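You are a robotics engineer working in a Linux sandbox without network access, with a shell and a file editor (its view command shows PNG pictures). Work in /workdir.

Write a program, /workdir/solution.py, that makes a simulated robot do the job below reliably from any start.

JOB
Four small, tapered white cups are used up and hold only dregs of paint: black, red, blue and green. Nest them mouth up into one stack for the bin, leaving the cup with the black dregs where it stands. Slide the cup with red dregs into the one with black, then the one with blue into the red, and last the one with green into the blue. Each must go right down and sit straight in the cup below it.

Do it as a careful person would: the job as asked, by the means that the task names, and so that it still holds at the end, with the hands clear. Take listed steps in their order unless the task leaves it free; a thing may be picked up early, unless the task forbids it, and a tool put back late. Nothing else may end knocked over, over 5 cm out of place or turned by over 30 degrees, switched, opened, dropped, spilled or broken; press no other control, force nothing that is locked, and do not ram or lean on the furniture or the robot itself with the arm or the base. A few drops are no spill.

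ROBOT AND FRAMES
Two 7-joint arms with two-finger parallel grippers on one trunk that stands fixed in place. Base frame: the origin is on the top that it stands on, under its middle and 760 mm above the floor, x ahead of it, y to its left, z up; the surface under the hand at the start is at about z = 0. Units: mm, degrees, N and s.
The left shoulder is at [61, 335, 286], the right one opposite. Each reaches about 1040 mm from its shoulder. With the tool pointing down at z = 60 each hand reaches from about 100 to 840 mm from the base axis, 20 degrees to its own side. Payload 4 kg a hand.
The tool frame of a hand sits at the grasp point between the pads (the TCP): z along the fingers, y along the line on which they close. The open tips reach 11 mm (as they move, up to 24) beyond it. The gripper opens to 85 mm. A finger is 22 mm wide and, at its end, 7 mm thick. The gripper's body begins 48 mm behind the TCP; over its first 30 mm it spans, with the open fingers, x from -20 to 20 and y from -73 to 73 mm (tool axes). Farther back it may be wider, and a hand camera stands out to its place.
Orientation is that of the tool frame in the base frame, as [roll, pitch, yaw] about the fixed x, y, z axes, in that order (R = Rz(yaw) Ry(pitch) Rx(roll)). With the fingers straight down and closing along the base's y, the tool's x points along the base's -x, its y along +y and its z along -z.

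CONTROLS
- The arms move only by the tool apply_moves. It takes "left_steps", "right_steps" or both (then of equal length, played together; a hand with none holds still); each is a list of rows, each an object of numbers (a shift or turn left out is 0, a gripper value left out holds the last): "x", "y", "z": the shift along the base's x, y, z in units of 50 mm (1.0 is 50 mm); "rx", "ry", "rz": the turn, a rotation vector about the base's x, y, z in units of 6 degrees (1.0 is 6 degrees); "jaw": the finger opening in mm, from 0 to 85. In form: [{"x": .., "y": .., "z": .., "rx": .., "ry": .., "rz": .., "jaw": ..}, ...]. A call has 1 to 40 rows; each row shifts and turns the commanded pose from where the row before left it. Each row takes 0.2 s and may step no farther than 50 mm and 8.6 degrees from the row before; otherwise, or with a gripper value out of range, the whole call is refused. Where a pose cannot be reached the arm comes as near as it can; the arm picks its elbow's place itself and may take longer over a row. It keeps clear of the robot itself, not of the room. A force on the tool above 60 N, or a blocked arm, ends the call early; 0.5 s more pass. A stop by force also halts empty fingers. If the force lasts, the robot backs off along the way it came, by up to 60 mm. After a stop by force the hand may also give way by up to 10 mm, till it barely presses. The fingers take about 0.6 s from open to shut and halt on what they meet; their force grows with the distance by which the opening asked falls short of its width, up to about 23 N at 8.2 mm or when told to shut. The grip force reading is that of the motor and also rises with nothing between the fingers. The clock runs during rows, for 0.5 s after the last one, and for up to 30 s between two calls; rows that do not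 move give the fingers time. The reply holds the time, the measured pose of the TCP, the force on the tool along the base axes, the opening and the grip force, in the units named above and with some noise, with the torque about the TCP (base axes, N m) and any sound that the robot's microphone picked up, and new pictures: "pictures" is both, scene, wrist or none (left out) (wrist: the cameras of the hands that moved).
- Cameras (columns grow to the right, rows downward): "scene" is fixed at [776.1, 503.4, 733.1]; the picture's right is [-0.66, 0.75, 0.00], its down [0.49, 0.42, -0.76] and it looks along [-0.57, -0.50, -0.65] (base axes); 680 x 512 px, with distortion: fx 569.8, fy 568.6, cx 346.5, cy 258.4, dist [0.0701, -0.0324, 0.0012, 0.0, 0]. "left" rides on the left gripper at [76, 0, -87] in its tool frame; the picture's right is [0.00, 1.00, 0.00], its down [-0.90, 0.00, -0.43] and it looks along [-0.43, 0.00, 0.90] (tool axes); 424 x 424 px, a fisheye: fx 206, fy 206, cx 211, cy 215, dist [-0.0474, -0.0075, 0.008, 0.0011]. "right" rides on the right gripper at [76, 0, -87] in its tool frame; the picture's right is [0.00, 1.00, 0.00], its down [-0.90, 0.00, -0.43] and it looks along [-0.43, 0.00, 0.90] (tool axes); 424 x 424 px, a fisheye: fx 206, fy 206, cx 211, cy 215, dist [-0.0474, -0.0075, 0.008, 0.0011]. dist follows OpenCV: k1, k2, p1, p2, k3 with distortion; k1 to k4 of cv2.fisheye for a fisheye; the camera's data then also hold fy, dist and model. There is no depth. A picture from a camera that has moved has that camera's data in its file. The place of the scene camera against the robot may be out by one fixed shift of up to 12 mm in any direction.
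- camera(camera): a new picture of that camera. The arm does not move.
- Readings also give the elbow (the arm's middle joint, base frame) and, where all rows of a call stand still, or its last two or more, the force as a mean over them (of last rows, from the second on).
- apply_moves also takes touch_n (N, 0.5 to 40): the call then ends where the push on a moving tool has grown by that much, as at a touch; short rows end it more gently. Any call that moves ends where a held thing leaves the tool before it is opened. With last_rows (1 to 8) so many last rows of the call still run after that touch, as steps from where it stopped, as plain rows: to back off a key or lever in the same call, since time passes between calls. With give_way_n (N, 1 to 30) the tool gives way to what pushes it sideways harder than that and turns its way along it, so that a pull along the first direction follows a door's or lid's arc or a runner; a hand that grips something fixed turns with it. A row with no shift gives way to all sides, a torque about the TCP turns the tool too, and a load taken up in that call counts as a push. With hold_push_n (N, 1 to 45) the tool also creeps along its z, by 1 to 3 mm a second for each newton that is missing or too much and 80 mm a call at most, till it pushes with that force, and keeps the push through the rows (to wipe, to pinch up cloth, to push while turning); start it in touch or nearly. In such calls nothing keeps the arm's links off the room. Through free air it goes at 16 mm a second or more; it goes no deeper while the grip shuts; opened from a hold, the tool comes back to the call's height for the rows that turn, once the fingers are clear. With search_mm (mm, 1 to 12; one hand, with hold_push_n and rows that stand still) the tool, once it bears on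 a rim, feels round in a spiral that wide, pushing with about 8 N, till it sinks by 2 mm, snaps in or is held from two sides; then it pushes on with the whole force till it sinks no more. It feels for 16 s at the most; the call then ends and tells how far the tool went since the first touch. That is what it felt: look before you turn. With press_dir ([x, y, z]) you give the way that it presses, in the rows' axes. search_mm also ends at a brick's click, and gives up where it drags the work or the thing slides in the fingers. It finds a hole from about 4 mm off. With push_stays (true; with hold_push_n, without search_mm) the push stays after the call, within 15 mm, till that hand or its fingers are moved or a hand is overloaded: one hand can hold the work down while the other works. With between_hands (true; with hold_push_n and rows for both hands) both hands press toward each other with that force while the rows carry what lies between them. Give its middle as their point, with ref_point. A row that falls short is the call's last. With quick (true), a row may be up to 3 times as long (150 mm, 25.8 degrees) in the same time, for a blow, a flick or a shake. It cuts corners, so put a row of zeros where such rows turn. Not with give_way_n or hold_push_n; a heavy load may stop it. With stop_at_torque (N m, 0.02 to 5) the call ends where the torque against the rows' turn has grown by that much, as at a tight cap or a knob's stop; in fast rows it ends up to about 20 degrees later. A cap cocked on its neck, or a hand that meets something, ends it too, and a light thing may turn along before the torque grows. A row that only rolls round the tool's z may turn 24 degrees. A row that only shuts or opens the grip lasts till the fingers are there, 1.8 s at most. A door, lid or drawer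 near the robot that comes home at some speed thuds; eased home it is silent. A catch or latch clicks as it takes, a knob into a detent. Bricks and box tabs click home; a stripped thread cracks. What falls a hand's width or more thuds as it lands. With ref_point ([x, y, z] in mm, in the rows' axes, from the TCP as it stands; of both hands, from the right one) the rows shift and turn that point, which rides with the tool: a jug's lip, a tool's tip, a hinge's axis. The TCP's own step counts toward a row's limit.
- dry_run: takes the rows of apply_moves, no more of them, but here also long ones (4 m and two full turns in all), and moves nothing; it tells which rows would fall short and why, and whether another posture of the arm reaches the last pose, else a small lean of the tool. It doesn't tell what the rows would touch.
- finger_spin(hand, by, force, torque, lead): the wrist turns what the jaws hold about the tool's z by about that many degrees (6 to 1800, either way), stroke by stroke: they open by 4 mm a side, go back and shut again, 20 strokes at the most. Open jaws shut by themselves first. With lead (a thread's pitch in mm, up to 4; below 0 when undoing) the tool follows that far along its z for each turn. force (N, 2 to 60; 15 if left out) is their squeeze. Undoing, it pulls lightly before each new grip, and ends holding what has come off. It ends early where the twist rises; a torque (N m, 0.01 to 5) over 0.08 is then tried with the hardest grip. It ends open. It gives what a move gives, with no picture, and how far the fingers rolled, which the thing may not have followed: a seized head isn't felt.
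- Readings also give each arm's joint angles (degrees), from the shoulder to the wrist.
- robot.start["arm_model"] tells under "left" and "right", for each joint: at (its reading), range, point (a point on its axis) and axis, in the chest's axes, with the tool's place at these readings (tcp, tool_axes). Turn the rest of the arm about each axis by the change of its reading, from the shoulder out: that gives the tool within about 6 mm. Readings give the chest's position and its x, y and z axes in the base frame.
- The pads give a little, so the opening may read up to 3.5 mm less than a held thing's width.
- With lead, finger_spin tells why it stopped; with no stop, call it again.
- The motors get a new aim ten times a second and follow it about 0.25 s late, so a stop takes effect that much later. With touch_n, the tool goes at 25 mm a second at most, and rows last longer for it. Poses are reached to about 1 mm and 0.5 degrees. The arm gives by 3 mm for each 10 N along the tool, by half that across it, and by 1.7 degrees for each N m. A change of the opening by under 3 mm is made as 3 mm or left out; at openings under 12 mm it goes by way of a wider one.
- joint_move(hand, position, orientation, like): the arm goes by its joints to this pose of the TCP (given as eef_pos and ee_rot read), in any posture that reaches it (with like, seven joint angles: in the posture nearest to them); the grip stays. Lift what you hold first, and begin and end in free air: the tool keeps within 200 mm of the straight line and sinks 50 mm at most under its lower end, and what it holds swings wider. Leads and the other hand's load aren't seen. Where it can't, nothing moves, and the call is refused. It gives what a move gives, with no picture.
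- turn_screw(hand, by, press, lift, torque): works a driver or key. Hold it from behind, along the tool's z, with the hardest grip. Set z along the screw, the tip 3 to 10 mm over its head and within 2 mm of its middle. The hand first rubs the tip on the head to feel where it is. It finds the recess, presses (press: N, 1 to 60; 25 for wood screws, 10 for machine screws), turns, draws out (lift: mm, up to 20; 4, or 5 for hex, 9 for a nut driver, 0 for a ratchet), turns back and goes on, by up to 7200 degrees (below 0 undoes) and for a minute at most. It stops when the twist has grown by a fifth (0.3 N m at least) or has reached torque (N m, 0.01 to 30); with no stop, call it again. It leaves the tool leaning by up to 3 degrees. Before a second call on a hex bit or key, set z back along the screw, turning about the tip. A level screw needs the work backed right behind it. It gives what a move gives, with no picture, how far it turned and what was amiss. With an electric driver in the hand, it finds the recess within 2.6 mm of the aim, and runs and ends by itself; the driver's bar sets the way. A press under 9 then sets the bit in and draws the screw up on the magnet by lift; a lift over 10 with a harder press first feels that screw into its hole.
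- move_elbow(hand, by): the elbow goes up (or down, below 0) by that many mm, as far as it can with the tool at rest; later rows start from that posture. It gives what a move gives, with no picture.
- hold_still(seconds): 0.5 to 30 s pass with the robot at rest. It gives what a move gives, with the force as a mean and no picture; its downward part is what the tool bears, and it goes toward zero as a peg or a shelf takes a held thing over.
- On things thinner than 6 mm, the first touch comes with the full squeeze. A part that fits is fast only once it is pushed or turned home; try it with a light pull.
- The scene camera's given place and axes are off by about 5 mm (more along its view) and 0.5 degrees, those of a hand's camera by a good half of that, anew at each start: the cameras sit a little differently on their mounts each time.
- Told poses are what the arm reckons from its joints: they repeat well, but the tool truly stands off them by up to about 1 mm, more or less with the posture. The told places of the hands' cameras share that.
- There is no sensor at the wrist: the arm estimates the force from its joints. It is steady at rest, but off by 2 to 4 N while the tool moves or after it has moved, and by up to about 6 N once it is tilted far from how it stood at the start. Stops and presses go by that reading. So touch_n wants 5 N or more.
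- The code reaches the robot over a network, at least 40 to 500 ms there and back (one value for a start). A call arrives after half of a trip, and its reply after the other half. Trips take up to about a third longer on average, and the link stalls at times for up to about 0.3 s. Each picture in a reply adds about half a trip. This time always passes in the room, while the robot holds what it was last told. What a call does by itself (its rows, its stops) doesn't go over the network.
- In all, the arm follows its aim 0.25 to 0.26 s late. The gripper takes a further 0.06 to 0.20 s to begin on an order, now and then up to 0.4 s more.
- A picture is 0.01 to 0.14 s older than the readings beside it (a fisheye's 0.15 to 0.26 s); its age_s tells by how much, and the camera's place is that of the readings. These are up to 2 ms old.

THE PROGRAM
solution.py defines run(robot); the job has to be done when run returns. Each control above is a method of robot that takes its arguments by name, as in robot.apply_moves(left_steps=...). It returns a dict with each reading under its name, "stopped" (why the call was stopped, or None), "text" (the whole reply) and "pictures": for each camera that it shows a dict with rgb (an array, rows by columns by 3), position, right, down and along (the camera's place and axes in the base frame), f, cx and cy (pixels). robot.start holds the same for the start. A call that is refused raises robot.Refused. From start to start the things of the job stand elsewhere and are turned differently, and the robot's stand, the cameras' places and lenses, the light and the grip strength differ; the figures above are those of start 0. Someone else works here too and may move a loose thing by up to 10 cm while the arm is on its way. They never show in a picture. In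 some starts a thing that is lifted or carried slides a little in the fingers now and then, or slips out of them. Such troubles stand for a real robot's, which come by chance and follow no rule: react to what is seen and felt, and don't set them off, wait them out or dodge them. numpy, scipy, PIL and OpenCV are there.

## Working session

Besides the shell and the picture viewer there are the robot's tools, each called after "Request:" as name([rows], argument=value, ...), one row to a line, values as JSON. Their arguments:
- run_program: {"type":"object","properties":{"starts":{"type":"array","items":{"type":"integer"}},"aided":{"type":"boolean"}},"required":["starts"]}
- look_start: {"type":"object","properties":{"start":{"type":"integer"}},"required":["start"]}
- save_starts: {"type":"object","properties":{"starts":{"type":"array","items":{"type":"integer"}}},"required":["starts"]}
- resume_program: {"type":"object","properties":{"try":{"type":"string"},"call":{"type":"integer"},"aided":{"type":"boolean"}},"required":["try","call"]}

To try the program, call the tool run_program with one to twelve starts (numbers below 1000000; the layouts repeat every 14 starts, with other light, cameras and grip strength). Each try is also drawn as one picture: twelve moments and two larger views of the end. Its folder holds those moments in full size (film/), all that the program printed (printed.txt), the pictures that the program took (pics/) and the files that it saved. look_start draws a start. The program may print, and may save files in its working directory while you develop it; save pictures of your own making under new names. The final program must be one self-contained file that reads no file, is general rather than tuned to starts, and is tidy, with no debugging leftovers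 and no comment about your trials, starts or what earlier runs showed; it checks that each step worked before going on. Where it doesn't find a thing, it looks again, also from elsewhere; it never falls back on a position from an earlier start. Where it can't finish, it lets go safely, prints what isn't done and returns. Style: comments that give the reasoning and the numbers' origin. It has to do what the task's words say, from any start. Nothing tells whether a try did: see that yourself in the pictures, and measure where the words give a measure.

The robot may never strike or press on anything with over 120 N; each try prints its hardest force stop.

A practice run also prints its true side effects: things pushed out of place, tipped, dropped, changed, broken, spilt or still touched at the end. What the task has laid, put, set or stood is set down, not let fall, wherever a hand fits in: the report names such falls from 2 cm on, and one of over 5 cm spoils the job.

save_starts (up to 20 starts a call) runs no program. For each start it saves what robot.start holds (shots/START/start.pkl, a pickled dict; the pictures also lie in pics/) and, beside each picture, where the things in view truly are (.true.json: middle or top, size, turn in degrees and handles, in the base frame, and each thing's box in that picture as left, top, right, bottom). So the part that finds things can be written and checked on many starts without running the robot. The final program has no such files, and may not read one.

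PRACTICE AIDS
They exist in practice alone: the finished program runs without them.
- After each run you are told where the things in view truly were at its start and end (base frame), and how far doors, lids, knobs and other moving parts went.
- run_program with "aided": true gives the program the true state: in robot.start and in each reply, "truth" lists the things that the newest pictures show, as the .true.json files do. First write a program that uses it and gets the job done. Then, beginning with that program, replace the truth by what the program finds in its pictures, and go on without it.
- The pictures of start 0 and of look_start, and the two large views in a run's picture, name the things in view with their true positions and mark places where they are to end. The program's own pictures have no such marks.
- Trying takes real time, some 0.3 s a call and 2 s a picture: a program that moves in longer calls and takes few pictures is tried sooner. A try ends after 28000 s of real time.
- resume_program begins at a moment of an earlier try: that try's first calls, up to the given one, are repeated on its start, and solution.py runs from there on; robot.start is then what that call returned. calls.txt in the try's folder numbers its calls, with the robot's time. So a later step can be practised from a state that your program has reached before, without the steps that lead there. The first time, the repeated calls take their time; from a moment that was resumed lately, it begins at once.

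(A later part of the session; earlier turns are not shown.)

View /workdir/dev/m0.png

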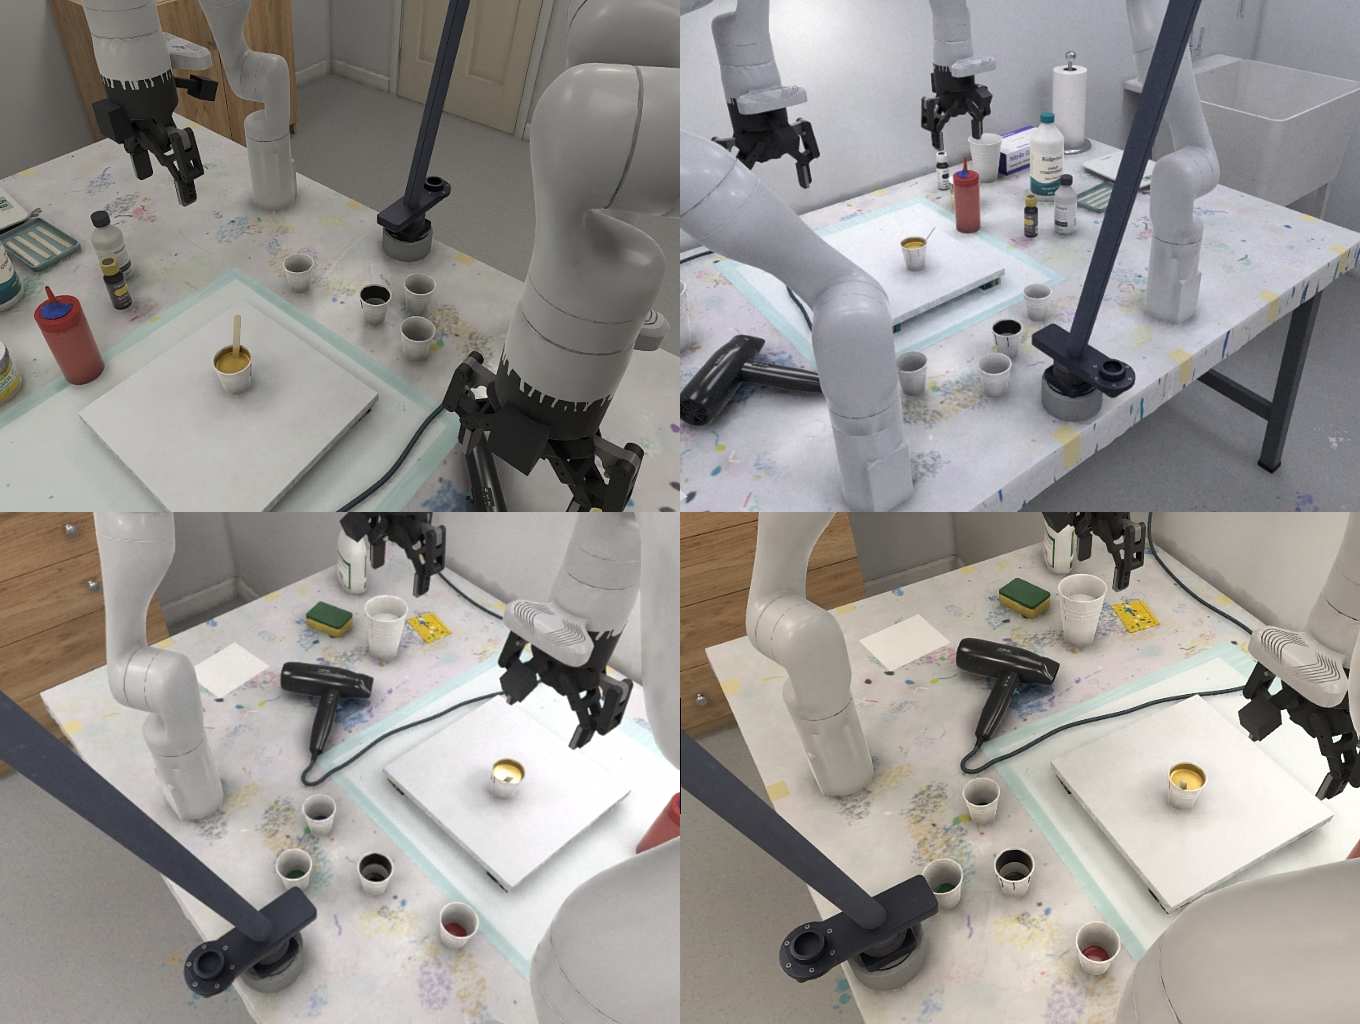

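View /workdir/dev/m2.png

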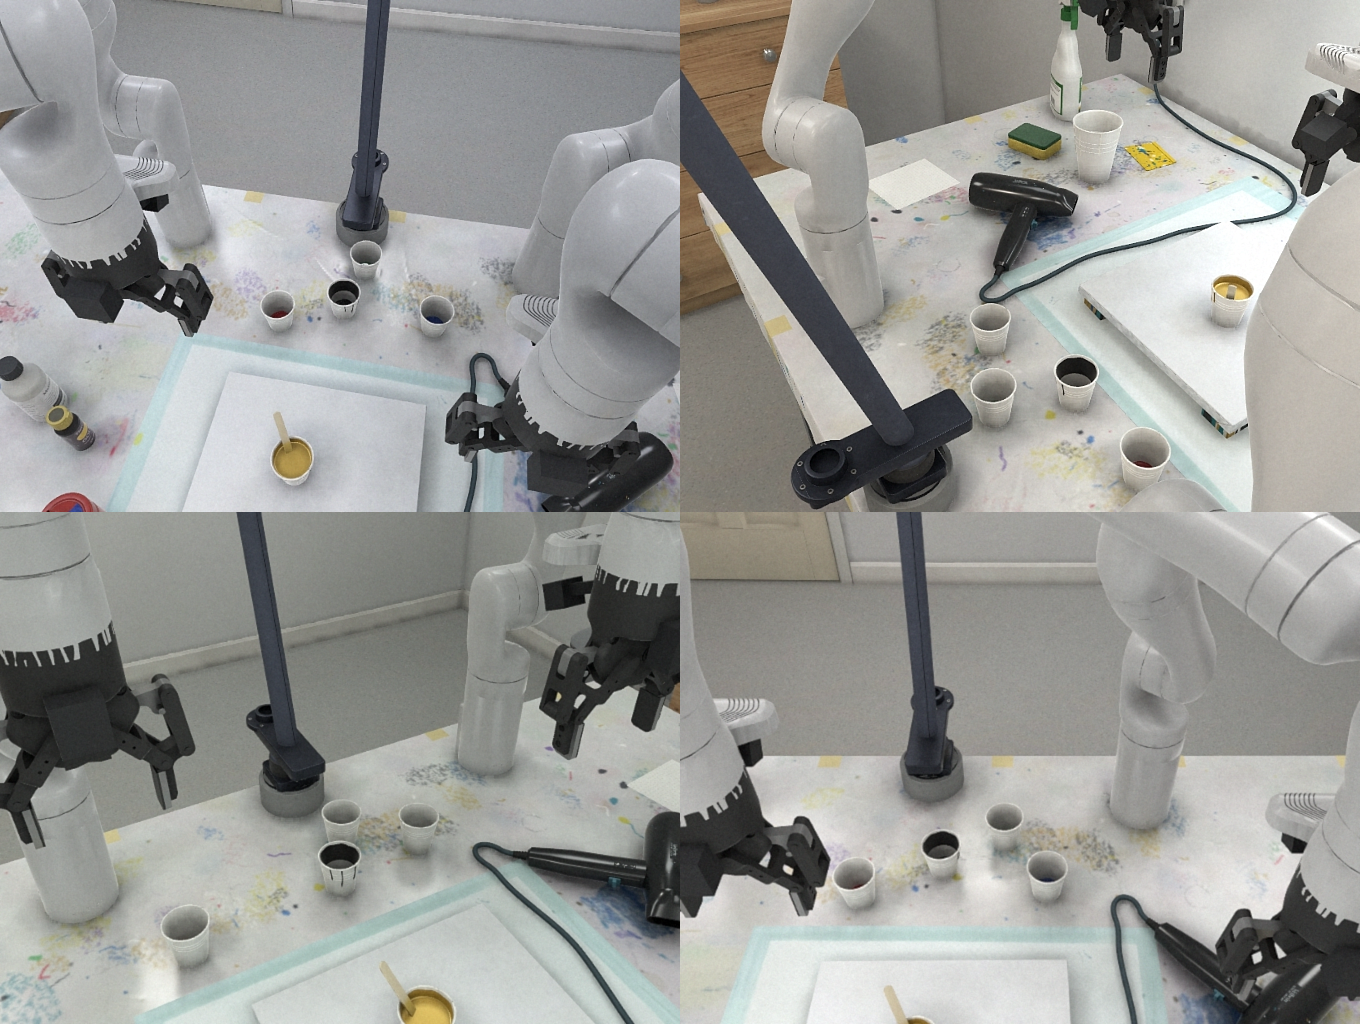

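View /workdir/dev/m3.png

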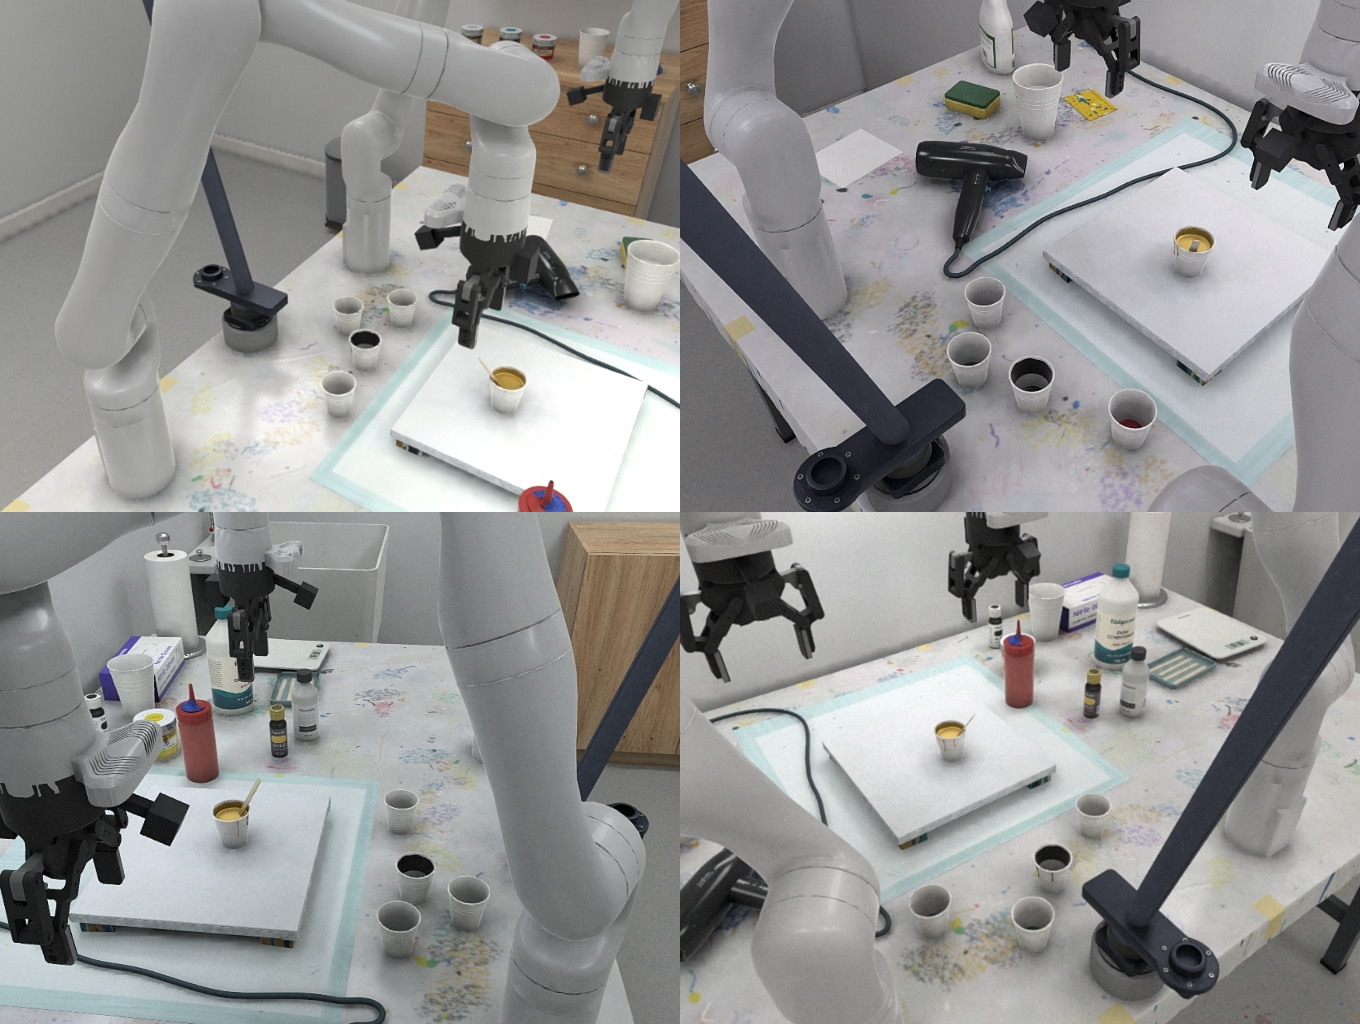

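```bash
cd /workdir; cat > dev/base.py <<'E'
import numpy as np, pickle, json
from scipy.spatial.transform import Rotation as Rot

def tool_R(psi):
    c,s=np.cos(np.radians(psi)),np.sin(np.radians(psi))
    return np.array([[c,s,0],[s,-c,0],[0,0,-1.]])
class B:
    def __init__(s,robot):
        s.r=robot; s.last=robot.start; s.n=0
    def pose(s,h):
        return np.array(s.last[h+'_eef_pos'],float), Rot.from_euler('xyz',s.last[h+'_ee_rot'],degrees=True).as_matrix()
    def psi(s,h):
        R=s.pose(h)[1]; return np.degrees(np.arctan2(R[1,0],R[0,0]))
    def rows(s,h,p,psi=None,jaw=None,step=40,turn=None,R=None):
        p0,R0=s.pose(h); d=np.array(p,float)-p0
        if turn is not None:
            Rm=Rot.from_rotvec([0,0,np.radians(turn)]).as_matrix()@R0
            w=Rot.from_matrix(tool_R(s.psi(h)+turn)@Rm.T).as_rotvec(degrees=True)+[0,0,turn]
        elif R is not None:
            w=Rot.from_matrix(R@R0.T).as_rotvec(degrees=True)
        elif psi is not None:
            w=Rot.from_matrix(tool_R(psi)@R0.T).as_rotvec(degrees=True)
        else: w=np.zeros(3)
        n=max(1,int(np.ceil(max(np.linalg.norm(d)/step,np.linalg.norm(w)/8))))
        row=dict(zip(['x','y','z','rx','ry','rz'],[float(v) for v in list(d/n/50)+list(w/n/6)]))
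        if jaw is not None: row['jaw']=jaw
        return [dict(row) for _ in range(n)]
    def go(s,h,p,psi=None,jaw=None,step=40,turn=None,R=None,**kw):
        rows=s.rows(h,p,psi,jaw,step,turn,R)
        for i in range(0,len(rows),40):
            s.last=s.r.apply_moves(**{h+'_steps':rows[i:i+40]},**kw)
        s.show(h,'go %s'%np.round(p,1))
    def jaw(s,h,j,n=1,**kw):
        s.last=s.r.apply_moves(**{h+'_steps':[{'jaw':j}]*n},**kw); s.show(h,'jaw %s'%j)
    def show(s,h,t=''):
        L=s.last
        print(t,h,'t',L['t'],L[h+'_eef_pos'],L[h+'_ee_rot'],'F',L[h+'_force'],'open',L[h+'_opening'],L[h+'_gripper_force'],'J',L[h+'_joint angles'],'stop',L['stopped'])
    def pic(s,c,tag=''):
        r=s.r.camera(camera=c); s.n+=1
        pickle.dump(dict(pic=r['pictures'][c],truth=r.get('truth'),last={k:v for k,v in s.last.items() if k not in('pictures',)}),open('p%02d_%s_%s.pkl'%(s.n,c,tag),'wb'))
        return r
    def cups(s,r):
        return [t for t in r['truth'] if t['name'] in('small cup','black paint cup')]
E
cp dev/base.py solution.py; cat >> solution.py <<'E'
def run(robot):
    b=B(robot)
    print(robot.start['truth'][:3])
    b.go('left',[420,400,340])
    b.go('right',[420,-200,340],turn=-180)
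    b.go('right',[200,30,330],psi=0)
    r=b.pic('right','survey'); print(r.keys()); print(r['text']); print(b.cups(r))
    b.pic('scene')
    b.go('right',[200,30,220],psi=0)
    b.pic('right','mid')
    b.go('right',[202,78,130],psi=0)
    b.pic('right','black')
    b.go('right',[130,120,130],psi=0)
    b.pic('right','green')
    b.go('right',[230,-80,130],psi=0)
    b.pic('right','red')
    b.go('right',[230,-80,95],psi=0)
    b.pic('right','red')
    b.pic('scene')
    for p,psi in [([99,22,72],0),([99,22,72],45),([99,22,72],90),([80,0,72],0),([222,-233,72],0),([186,189,72],0),([220,-180,72],0),([220,-160,72],0)]:
        r=robot.dry_run(right_steps=b.rows('right',p,psi)); print(p,psi,r['text'])
    b.go('right',[230,-80,200],psi=0)
E
```

```text
(no output)
```

Request:
run_program(starts=[0], aided=true)

```text
start 0: the program ran to its end; ended at 21 s after 25 calls; force stops 0; side effects: none; picture: runs/002_start0/film.png
truly, at the start (base frame, mm): small cup middle [230.0, -80.0, 29.0], turned -90.0 degrees; black paint cup middle [202.0, 78.0, 29.0], turned 3.0 degrees; small cup middle [220.0, 180.0, 29.0], turned -90.0 degrees; small cup middle [130.0, 120.0, 29.0], turned -90.0 degrees; white paint cup middle [590.0, 480.0, 59.0], turned -90.0 degrees; gold stirring stick middle [460.0, 22.0, 92.0], turned -145.0 degrees; hair dryer middle [359.0, 407.0, 24.0], turned -50.0 degrees; nozzle cap middle [597.0, -199.0, 154.0], turned -90.0 degrees; hair dryer switch middle [388.0, 383.0, 25.0], slid to -0.0 (shut 0.0, open 20.0); gold paint cup middle [474.0, 32.0, 69.0], turned -90.0 degrees; gold paint flip lid middle [473.0, -290.0, 98.0], turned to -0.0 degrees (shut 0.0, open 150.0); flip-top cap middle [473.0, -290.0, 88.0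], turned -168.0 degrees; canvas middle [500.0, 50.0, 31.0], turned -90.0 degrees; squeeze bottle middle [597.0, -199.0, 69.0], turned -90.0 degrees; sponge middle [555.0, 635.0, 16.0]; screw cap middle [433.0, -364.0, 133.0], turned -162.0 degrees
truly, at the end (base frame, mm): small cup middle [230.0, -80.0, 29.0], turned -90.0 degrees; black paint cup middle [202.0, 78.0, 29.0], turned 3.0 degrees; small cup middle [220.0, 180.0, 29.0], turned -90.0 degrees; small cup middle [130.0, 120.0, 29.0], turned -90.0 degrees; gold stirring stick middle [460.0, 22.0, 92.0], turned -145.0 degrees; gold paint cup middle [474.0, 32.0, 69.0], turned -90.0 degrees; hair dryer middle [359.0, 407.0, 24.0], turned -50.0 degrees; hair dryer switch middle [388.0, 383.0, 25.0], slid to -0.0 (shut 0.0, open 20.0); gold paint flip lid middle [473.0, -290.0, 98.0], turned to -0.0 degrees (shut 0.0, open 150.0); white paint cup middle [590.0, 480.0, 59.0], turned -90.0 degrees; flip-top cap middle [473.0, -290.0, 88.0], turned -168.0 degrees; canvas middle [500.0, 50.0, 31.0], turned -90.0 degrees; riser block middle [377.0, 173.0, 12.0], turned -94.0 degrees; screw cap middle [433.0, -364.0, 133.0], turned -162.0 degrees; metallic gold paint bottle middle [473.0, -290.0, 46.0], turned -168.0 degrees; silicone oil bottle middle [433.0, -364.0, 70.0], turned -162.0 degrees
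truly, parts that move: hair dryer switch slides from 0 (shut) to 20 (open) mm: -0 at the start, -0 to -0 on the way, -0 at the end; gold paint flip lid turns from 0 (shut) to 150 (open) degrees: -0 at the start, -0 to -0 on the way, -0 at the end
open 85.1 0.2 J [19.4, 7.8, 35.8, 93.1, -4.6, 80.3, -163.1] stop None
go [ 420 -200  340] right t 6.6 [420.5, -200.7, 339.9] [-179.6, -0.2, -0.3] F [-0.7, 0.7, 0.6] open 85.1 0.0 J [26.4, 9.6, 8.6, 89.9, -1.7, 80.3, -17.9] stop None
go [200  30 330] right t 9.0 [199.7, 30.4, 329.6] [179.8, 0.0, 0.3] F [0.9, -0.6, -0.7] open 85.1 0.0 J [61.4, 11.2, -9.1, 89.9, 1.9, 79.2, -70.3] stop None
dict_keys(['stopped', 'text', 'taken', 'truth', 'pictures'])
taken
[{'name': 'small cup', 'centre': [230.0, -80.0, 29.0], 'size': [54.0, 52.0, 58.0], 'yaw': -90.0, 'tilt': 0, 'foot_top_z': [0.0, 58.0]}, {'name': 'black paint cup', 'centre': [202.0, 78.0, 29.0], 'size': [54.0, 52.0, 58.0], 'yaw': 3.0, 'tilt': 0, 'foot_top_z': [0.0, 58.0]}, {'name': 'small cup', 'centre': [220.0, 180.0, 29.0], 'size': [54.0, 52.0, 58.0], 'yaw': -90.0, 'tilt': 0, 'foot_top_z': [0.0, 58.0]}, {'name': 'small cup', 'centre': [130.0, 120.0, 29.0], 'size': [54.0, 52.0, 58.0], 'yaw': -90.0, 'tilt': 0, 'foot_top_z': [0.0, 58.0]}]
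go [200  30 220] right t 10.9 [199.7, 29.8, 219.9] [179.8, 0.1, 0.4] F [-0.7, -0.5, 0.1] open 85.1 0.1 J [61.2, 16.6, -9.4, 104.3, 3.1, 59.5, -71.5] stop None
go [202  78 130] right t 12.7 [201.6, 78.3, 130.2] [179.7, 0.1, -0.2] F [-0.5, -0.2, -0.2] open 85.1 0.2 J [64.9, 29.4, -8.3, 103.8, 5.5, 47.5, -76.1] stop None
go [130 120 130] right t 14.3 [130.2, 119.7, 129.6] [-179.5, -0.3, -0.3] F [0.9, -1.9, 1.0] open 85.1 0.0 J [75.6, 31.3, -8.1, 100.2, 5.9, 48.4, -86.6] stop None
go [230 -80 130] right t 16.6 [230.2, -80.1, 130.8] [-179.9, 0.1, -0.1] F [-0.2, -1.7, 0.6] open 85.1 0.1 J [49.0, 16.0, -7.7, 127.1, 3.2, 37.1, -59.0] stop None
go [230 -80  95] right t 17.8 [230.1, -79.9, 94.4] [179.9, 0.2, 0.4] F [0.3, -0.5, 0.5] open 85.1 0.1 J [50.0, 21.3, -6.9, 129.7, 4.8, 29.4, -60.2] stop None
[99, 22, 72] 0 every row is in reach
[99, 22, 72] 45 every row is in reach
[99, 22, 72] 90 every row is in reach
[80, 0, 72] 0 every row is in reach
[222, -233, 72] 0 right hand would fall short: row 3, 4 (row 3: joint 4 at its end (1 is at the shoulder); short by 6.0 mm and 0.0 degrees; no clear posture reaches the last pose from here; it does with the tool turned by [-15.0, 0.0, 0.0] degrees about the base axes)
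[186, 189, 72] 0 every row is in reach
[220, -180, 72] 0 every row is in reach
[220, -160, 72] 0 every row is in reach
go [230 -80 200] right t 21.4 [230.0, -79.9, 200.5] [-179.7, -0.2, -0.1] F [1.1, 0.3, 0.3] open 85.1 0.1 J [47.8, 7.5, -8.6, 120.6, 1.4, 51.7, -57.3] stop None
```

```bash
cd /workdir; ls runs/002_start0 runs/002_start0/*/; head -3 runs/002_start0/printed.txt | cut -c1-600; cat > dev/mont.py <<'E'
import sys,pickle,numpy as np,cv2
out=sys.argv[1]; sc=float(sys.argv[2]); nc=int(sys.argv[3]); ims=[]
for f in sys.argv[4:]:
    im=pickle.load(open(f,'rb'))['pic']['rgb'][:,:,::-1] if f.endswith('pkl') else cv2.imread(f)
    im=cv2.resize(im,None,fx=sc,fy=sc,interpolation=cv2.INTER_CUBIC)
    cv2.putText(im,f.split('/')[-1][:24],(3,14),0,0.5,(0,255,255),1); ims.append(im)
H=max(i.shape[0] for i in ims);W=max(i.shape[1] for i in ims)
nr=-(-len(ims)//nc); M=np.zeros((H*nr,W*nc,3),np.uint8)
for k,i in enumerate(ims): M[k//nc*H:k//nc*H+i.shape[0],k%nc*W:k%nc*W+i.shape[1]]=i
cv2.imwrite(out,M)
E
python3 dev/mont.py dev/a.png 1.3 3 runs/002_start0/p*right*.pkl
```

```text
runs/002_start0:
calls.txt
film
film.png
p01_right_survey.pkl
p02_scene_.pkl
p03_right_mid.pkl
p04_right_black.pkl
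p05_right_green.pkl
p06_right_red.pkl
p07_right_red.pkl
p08_scene_.pkl
pics
printed.txt
solution.py

runs/002_start0/film/:
00_0s.png
01_0s.png
02_7s.png
03_7s.png
04_10s.png
05_10s.png
06_17s.png
07_17s.png
08_18s.png
09_18s.png
10_21s.png
11_21s.png

runs/002_start0/pics/:
000_left.json
000_left.png
000_right.json
000_right.png
000_scene.json
000_scene.png
005_right.json
005_right.png
006_scene.json
006_scene.png
008_right.json
008_right.png
010_right.json
010_right.png
012_right.json
012_right.png
015_right.json
015_right.png
017_right.json
017_right.png
018_scene.json
018_scene.png
[{'name': 'small cup', 'centre': [230.0, -80.0, 29.0], 'size': [54.0, 52.0, 58.0], 'yaw': -90.0, 'tilt': 0, 'foot_top_z': [0.0, 58.0]}, {'name': 'black paint cup', 'centre': [202.0, 78.0, 29.0], 'size': [54.0, 52.0, 58.0], 'yaw': 3.0, 'tilt': 0, 'foot_top_z': [0.0, 58.0]}, {'name': 'small cup', 'centre': [220.0, 180.0, 29.0], 'size': [54.0, 52.0, 58.0], 'yaw': -90.0, 'tilt': 0, 'foot_top_z': [0.0, 58.0]}]
go [420 400 340] left t 1.2 [419.5, 400.1, 340.6] [179.9, 0.2, 180.0] F [-0.8, 0.7, -1.8] open 85.1 0.2 J [19.4, 7.8, 35.8, 93.1, -4.6, 80.3, -163.1] stop None
go [ 420 -200  340] right t 6.6 [420.5, -200.7, 339.9] [-179.6, -0.2, -0.3] F [-0.7, 0.7, 0.6] open 85.1 0.0 J [26.4, 9.6, 8.6, 89.9, -1.7, 80.3, -17.9] stop None
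```

View /workdir/dev/a.png

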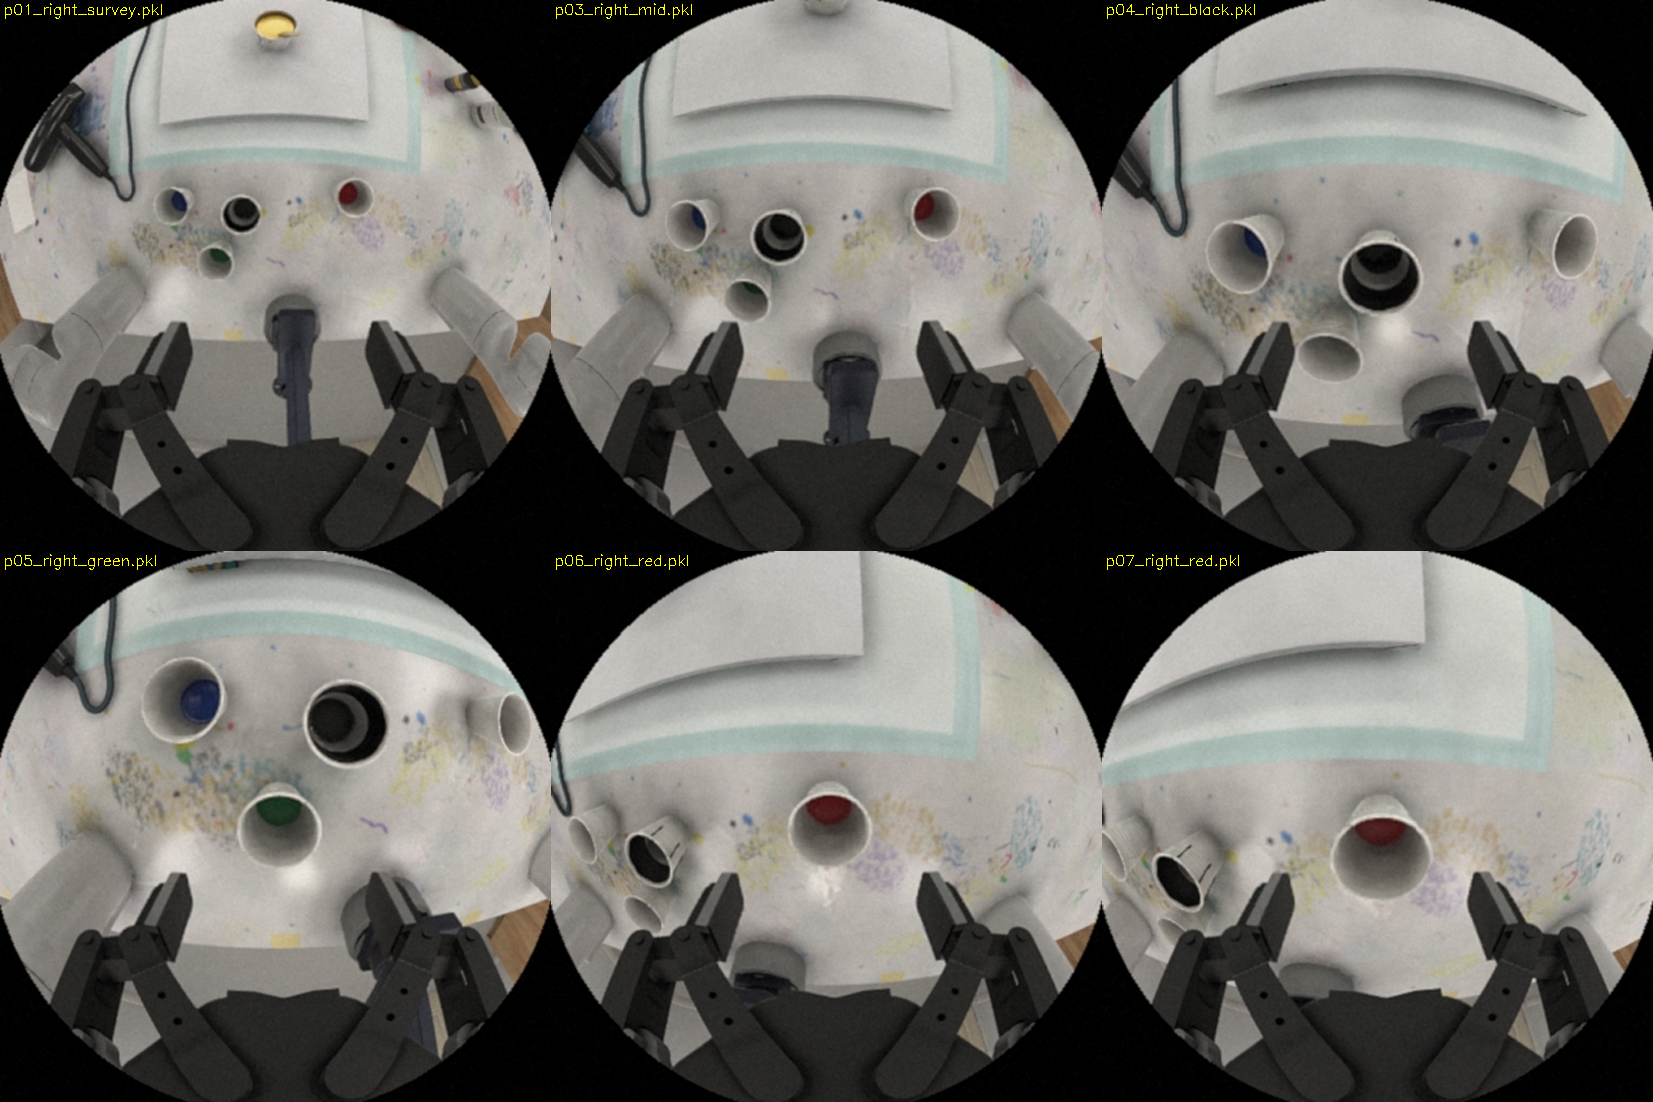

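```bash
cd /workdir; cp dev/base.py solution.py; cat >> solution.py <<'E'
def tc(b,r):
    print('   TRUTH',[(t['centre'],t['tilt'],t['size'],t['foot_top_z']) for t in b.cups(r)])
def run(robot):
    b=B(robot)
    b.go('left',[420,400,340])
    b.go('left',[330,330,250],turn=-100+360 if False else 0)
    b.go('left',[330,330,250],turn=-120)
    R=Rot.from_rotvec(np.radians(40)*np.array([np.sin(np.radians(60)),-np.cos(np.radians(60)),0])*-1).as_matrix()@tool_R(60)
    b.go('left',[280,215,90],R=R)
    b.go('right',[420,-200,340],turn=-180)
    b.go('right',[230,-80,150],psi=0,jaw=70)
    for (x,y),top,sq in [((230,-80),58,[56,53,50,47]),((220,180),65,[47]),((130,120),72,[47])][:1]:
        b.go('right',[x,y,72],psi=0,step=10)
        b.pic('right','pre')
        for j in sq:
            b.jaw('right',j,3)
            tc(b,b.pic('right','j%d'%j))
        b.go('right',[x,y,160],step=15)
        tc(b,b.pic('right','lift'))
        b.go('right',[202,78,top+90],psi=0,step=20)
        tc(b,b.pic('right','over')); b.pic('left','over')
        b.go('right',[202,78,top+40],psi=0,step=8)
        tc(b,b.pic('right','half')); b.pic('left','half')
        b.go('right',[202,78,top+18],step=2,touch_n=5)
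        tc(b,b.pic('right','down')); b.pic('left','down')
        b.jaw('right',64,3)
        tc(b,b.pic('right','open')); b.pic('left','open')
        b.go('right',[202,78,top+80],step=15)
        tc(b,b.pic('right','up')); b.pic('left','up')
E
```

```text
(no output)
```

Request:
run_program(starts=[0], aided=true)

```text
start 0: the program ran to its end; ended at 43 s after 33 calls; force stops 0; side effects: none; picture: runs/003_start0/film.png
truly, at the start (base frame, mm): small cup middle [230.0, -80.0, 29.0], turned -90.0 degrees; black paint cup middle [202.0, 78.0, 29.0], turned 3.0 degrees; small cup middle [220.0, 180.0, 29.0], turned -90.0 degrees; small cup middle [130.0, 120.0, 29.0], turned -90.0 degrees; white paint cup middle [590.0, 480.0, 59.0], turned -90.0 degrees; gold stirring stick middle [460.0, 22.0, 92.0], turned -145.0 degrees; hair dryer middle [359.0, 407.0, 24.0], turned -50.0 degrees; nozzle cap middle [597.0, -199.0, 154.0], turned -90.0 degrees; hair dryer switch middle [388.0, 383.0, 25.0], slid to -0.0 (shut 0.0, open 20.0); gold paint cup middle [474.0, 32.0, 69.0], turned -90.0 degrees; gold paint flip lid middle [473.0, -290.0, 98.0], turned to -0.0 degrees (shut 0.0, open 150.0); flip-top cap middle [473.0, -290.0, 88.0], turned -168.0 degrees; canvas middle [500.0, 50.0, 31.0], turned -90.0 degrees; squeeze bottle middle [597.0, -199.0, 69.0], turned -90.0 degrees; sponge middle [555.0, 635.0, 16.0]; screw cap middle [433.0, -364.0, 133.0], turned -162.0 degrees
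truly, at the end (base frame, mm): small cup middle [200.0, 78.0, 53.0], turned -91.0 degrees; black paint cup middle [200.0, 78.0, 29.0], turned 6.0 degrees; small cup middle [220.0, 180.0, 29.0], turned -90.0 degrees; small cup middle [130.0, 120.0, 29.0], turned -90.0 degrees; riser block middle [377.0, 173.0, 12.0], turned -94.0 degrees; hair dryer switch middle [388.0, 383.0, 25.0], slid to -0.0 (shut 0.0, open 20.0); riser block middle [377.0, -74.0, 12.0], turned -91.0 degrees; gold stirring stick middle [460.0, 22.0, 92.0], turned -145.0 degrees; hair dryer middle [359.0, 407.0, 24.0], turned -50.0 degrees; gold paint cup middle [474.0, 32.0, 69.0], turned -90.0 degrees; canvas middle [500.0, 50.0, 31.0], turned -90.0 degrees; absorbent pad middle [556.0, 51.0, 1.0], its own corners [[279.0, 324.0, 1.0], [273.0, -215.0, 1.0], [833.0, -221.0, 1.0], [839.0, 318.0, 1.0]], 100% lying open; paper towel middle [285.0, 653.0, 1.0], its own corners [[208.0, 700.0, 0.0], [208.0, 700.0, 1.0], [346.0, 719.0, 1.0], [346.0, 719.0, 0.0]], 54% lying open
truly, parts that move: hair dryer switch slides from 0 (shut) to 20 (open) mm: -0 at the start, -0 to -0 on the way, -0 at the end; gold paint flip lid turns from 0 (shut) to 150 (open) degrees: -0 at the start, -0 to -0 on the way, -0 at the end
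 [52.6, 11.9, -3.5, 124.7, 1.1, 43.3, -56.5] stop None
   TRUTH [([228.0, -80.0, 116.0], 0, [54.0, 52.0, 58.0], [86.0, 145.0]), ([202.0, 78.0, 29.0], 0, [54.0, 52.0, 58.0], [0.0, 58.0]), ([220.0, 180.0, 29.0], 0, [54.0, 52.0, 58.0], [0.0, 58.0]), ([130.0, 120.0, 29.0], 0, [54.0, 52.0, 58.0], [0.0, 58.0])]
go [202  78 148] right t 33.4 [201.8, 78.4, 147.3] [179.8, 0.0, 0.2] F [1.1, -0.2, -0.1] open 50.3 6.4 J [67.1, 27.6, -5.2, 102.7, 3.2, 50.1, -73.4] stop None
   TRUTH [([200.0, 79.0, 104.0], 0, [54.0, 52.0, 58.0], [75.0, 134.0]), ([202.0, 78.0, 29.0], 0, [54.0, 52.0, 58.0], [0.0, 58.0]), ([220.0, 180.0, 29.0], 0, [54.0, 52.0, 58.0], [0.0, 58.0]), ([130.0, 120.0, 29.0], 0, [54.0, 52.0, 58.0], [0.0, 58.0])]
go [202  78  98] right t 36.3 [201.8, 77.9, 98.6] [-179.7, 0.0, -0.1] F [0.5, -1.5, 1.4] open 50.3 6.4 J [67.3, 32.1, -4.6, 106.4, 3.6, 41.4, -74.0] stop None
   TRUTH [([200.0, 79.0, 55.0], 0, [54.0, 52.0, 58.0], [26.0, 84.0]), ([200.0, 78.0, 29.0], 0, [54.0, 52.0, 58.0], [0.0, 59.0]), ([220.0, 180.0, 29.0], 0, [54.0, 52.0, 58.0], [0.0, 58.0]), ([130.0, 120.0, 29.0], 0, [54.0, 52.0, 58.0], [0.0, 58.0])]
go [202  78  76] right t 38.4 [202.4, 78.1, 96.7] [-179.7, 0.0, -0.1] F [-0.3, -0.6, -0.1] open 51.4 7.2 J [67.3, 32.3, -4.6, 106.5, 3.6, 41.1, -74.0] stop stopped in row 4 (right hand): the force on the tool changed by as much as was asked; the commanded pose now lies on the row's line, as far along as the tool got
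   TRUTH [([201.0, 79.0, 54.0], 1, [54.0, 52.0, 58.0], [24.0, 83.0]), ([200.0, 79.0, 30.0], 1, [54.0, 52.0, 58.0], [0.0, 59.0]), ([220.0, 180.0, 29.0], 0, [54.0, 52.0, 58.0], [0.0, 58.0]), ([130.0, 120.0, 29.0], 0, [54.0, 52.0, 58.0], [0.0, 58.0])]
jaw 64 right t 40.3 [201.4, 77.7, 96.5] [-179.7, 0.0, -0.1] F [0.3, -1.3, -0.2] open 64.4 0.0 J [67.4, 32.2, -4.6, 106.6, 3.6, 41.0, -74.1] stop None
   TRUTH [([200.0, 78.0, 53.0], 0, [54.0, 52.0, 58.0], [24.0, 83.0]), ([200.0, 78.0, 29.0], 0, [54.0, 52.0, 58.0], [0.0, 58.0]), ([220.0, 180.0, 29.0], 0, [54.0, 52.0, 58.0], [0.0, 58.0]), ([130.0, 120.0, 29.0], 0, [54.0, 52.0, 58.0], [0.0, 58.0])]
go [202  78 138] right t 42.2 [202.7, 77.4, 138.3] [-179.7, 0.0, -0.1] F [1.4, 0.2, -1.5] open 64.4 0.0 J [66.9, 28.0, -5.0, 104.0, 3.0, 47.8, -73.4] stop None
   TRUTH [([200.0, 78.0, 53.0], 0, [54.0, 52.0, 58.0], [24.0, 83.0]), ([200.0, 78.0, 29.0], 0, [54.0, 52.0, 58.0], [0.0, 58.0]), ([220.0, 180.0, 29.0], 0, [54.0, 52.0, 58.0], [0.0, 58.0]), ([130.0, 120.0, 29.0], 0, [54.0, 52.0, 58.0], [0.0, 58.0])]
```

```bash
cd /workdir; cut -c1-330 runs/003_start0/printed.txt | sed 's/J \[[^]]*\]//' | head -20; python3 dev/mont.py dev/a.png 1.3 3 runs/003_start0/p*left*.pkl runs/003_start0/p*right_up*.pkl;  python3 dev/mont.py dev/b.png 1.3 3 runs/003_start0/p*right_{pre,j50,j47,over,down,open}*.pkl
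```

```text
go [420 400 340] left t 1.2 [419.8, 400.0, 340.2] [179.9, 0.2, 180.0] F [-0.9, 0.8, -1.4] open 85.1 0.2  stop None
go [330 330 250] left t 4.9 [329.3, 330.0, 249.8] [180.0, 0.2, 180.0] F [-1.0, 0.9, -1.9] open 85.1 0.1  stop None
go [330 330 250] left t 8.9 [330.0, 330.5, 249.8] [179.9, -0.1, 60.1] F [-0.9, 0.9, 0.3] open 85.1 0.1  stop None
go [280 215  90] left t 11.0 [279.2, 214.3, 90.1] [-179.7, 40.0, 60.0] F [-0.3, 1.8, -1.4] open 85.1 0.1  stop None
go [ 420 -200  340] right t 16.4 [420.3, -200.4, 339.2] [180.0, 0.0, -0.4] F [-0.3, -1.0, 1.2] open 85.1 0.0  stop None
go [230 -80 150] right t 18.8 [229.2, -80.3, 150.0] [-180.0, -0.2, 0.2] F [1.0, -1.0, 0.8] open 69.9 0.1  stop None
go [230 -80  72] right t 21.1 [231.3, -80.3, 71.8] [-179.9, -0.2, 0.2] F [0.8, -0.7, 1.1] open 69.9 0.2  stop None
jaw 56 right t 23.1 [231.3, -80.4, 72.0] [-179.9, -0.2, 0.2] F [0.8, -0.7, 1.1] open 55.9 0.1  stop None
   TRUTH [([230.0, -80.0, 29.0], 0, [54.0, 52.0, 58.0], [0.0, 58.0]), ([202.0, 78.0, 29.0], 0, [54.0, 52.0, 58.0], [0.0, 58.0]), ([220.0, 180.0, 29.0], 0, [54.0, 52.0, 58.0], [0.0, 58.0]), ([130.0, 120.0, 29.0], 0, [54.0, 52.0, 58.0], [0.0, 58.0])]
jaw 53 right t 24.8 [231.3, -80.4, 72.0] [-179.9, -0.2, 0.2] F [0.8, -0.7, 1.2] open 53.6 1.0  stop None
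   TRUTH [([230.0, -80.0, 29.0], 0, [54.0, 52.0, 58.0], [0.0, 58.0]), ([202.0, 78.0, 29.0], 0, [54.0, 52.0, 58.0], [0.0, 58.0]), ([220.0, 180.0, 29.0], 0, [54.0, 52.0, 58.0], [0.0, 58.0]), ([130.0, 120.0, 29.0], 0, [54.0, 52.0, 58.0], [0.0, 58.0])]
jaw 50 right t 26.6 [231.0, -80.1, 72.7] [-179.9, -0.2, 0.2] F [0.7, -0.6, 2.3] open 51.4 3.6  stop None
   TRUTH [([230.0, -80.0, 29.0], 0, [54.0, 52.0, 58.0], [0.0, 58.0]), ([202.0, 78.0, 29.0], 0, [54.0, 52.0, 58.0], [0.0, 58.0]), ([220.0, 180.0, 29.0], 0, [54.0, 52.0, 58.0], [0.0, 58.0]), ([130.0, 120.0, 29.0], 0, [54.0, 52.0, 58.0], [0.0, 58.0])]
jaw 47 right t 28.4 [231.0, -80.2, 72.9] [-179.9, -0.2, 0.2] F [0.7, -0.8, 1.9] open 50.3 6.3  stop None
   TRUTH [([230.0, -80.0, 29.0], 0, [54.0, 52.0, 58.0], [0.0, 58.0]), ([202.0, 78.0, 29.0], 0, [54.0, 52.0, 58.0], [0.0, 58.0]), ([220.0, 180.0, 29.0], 0, [54.0, 52.0, 58.0], [0.0, 58.0]), ([130.0, 120.0, 29.0], 0, [54.0, 52.0, 58.0], [0.0, 58.0])]
go [230 -80 160] right t 30.6 [229.8, -80.0, 159.6] [-180.0, 0.0, 0.2] F [0.9, 0.4, -1.0] open 50.3 5.9  stop None
   TRUTH [([228.0, -80.0, 116.0], 0, [54.0, 52.0, 58.0], [86.0, 145.0]), ([202.0, 78.0, 29.0], 0, [54.0, 52.0, 58.0], [0.0, 58.0]), ([220.0, 180.0, 29.0], 0, [54.0, 52.0, 58.0], [0.0, 58.0]), ([130.0, 120.0, 29.0], 0, [54.0, 52.0, 58.0], [0.0, 58.0])]
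go [202  78 148] right t 33.4 [201.8, 78.4, 147.3] [179.8, 0.0, 0.2] F [1.1, -0.2, -0.1] open 50.3 6.4  stop None
   TRUTH [([200.0, 79.0, 104.0], 0, [54.0, 52.0, 58.0], [75.0, 134.0]), ([202.0, 78.0, 29.0], 0, [54.0, 52.0, 58.0], [0.0, 58.0]), ([220.0, 180.0, 29.0], 0, [54.0, 52.0, 58.0], [0.0, 58.0]), ([130.0, 120.0, 29.0], 0, [54.0, 52.0, 58.0], [0.0, 58.0])]
go [202  78  98] right t 36.3 [201.8, 77.9, 98.6] [-179.7, 0.0, -0.1] F [0.5, -1.5, 1.4] open 50.3 6.4  stop None
```

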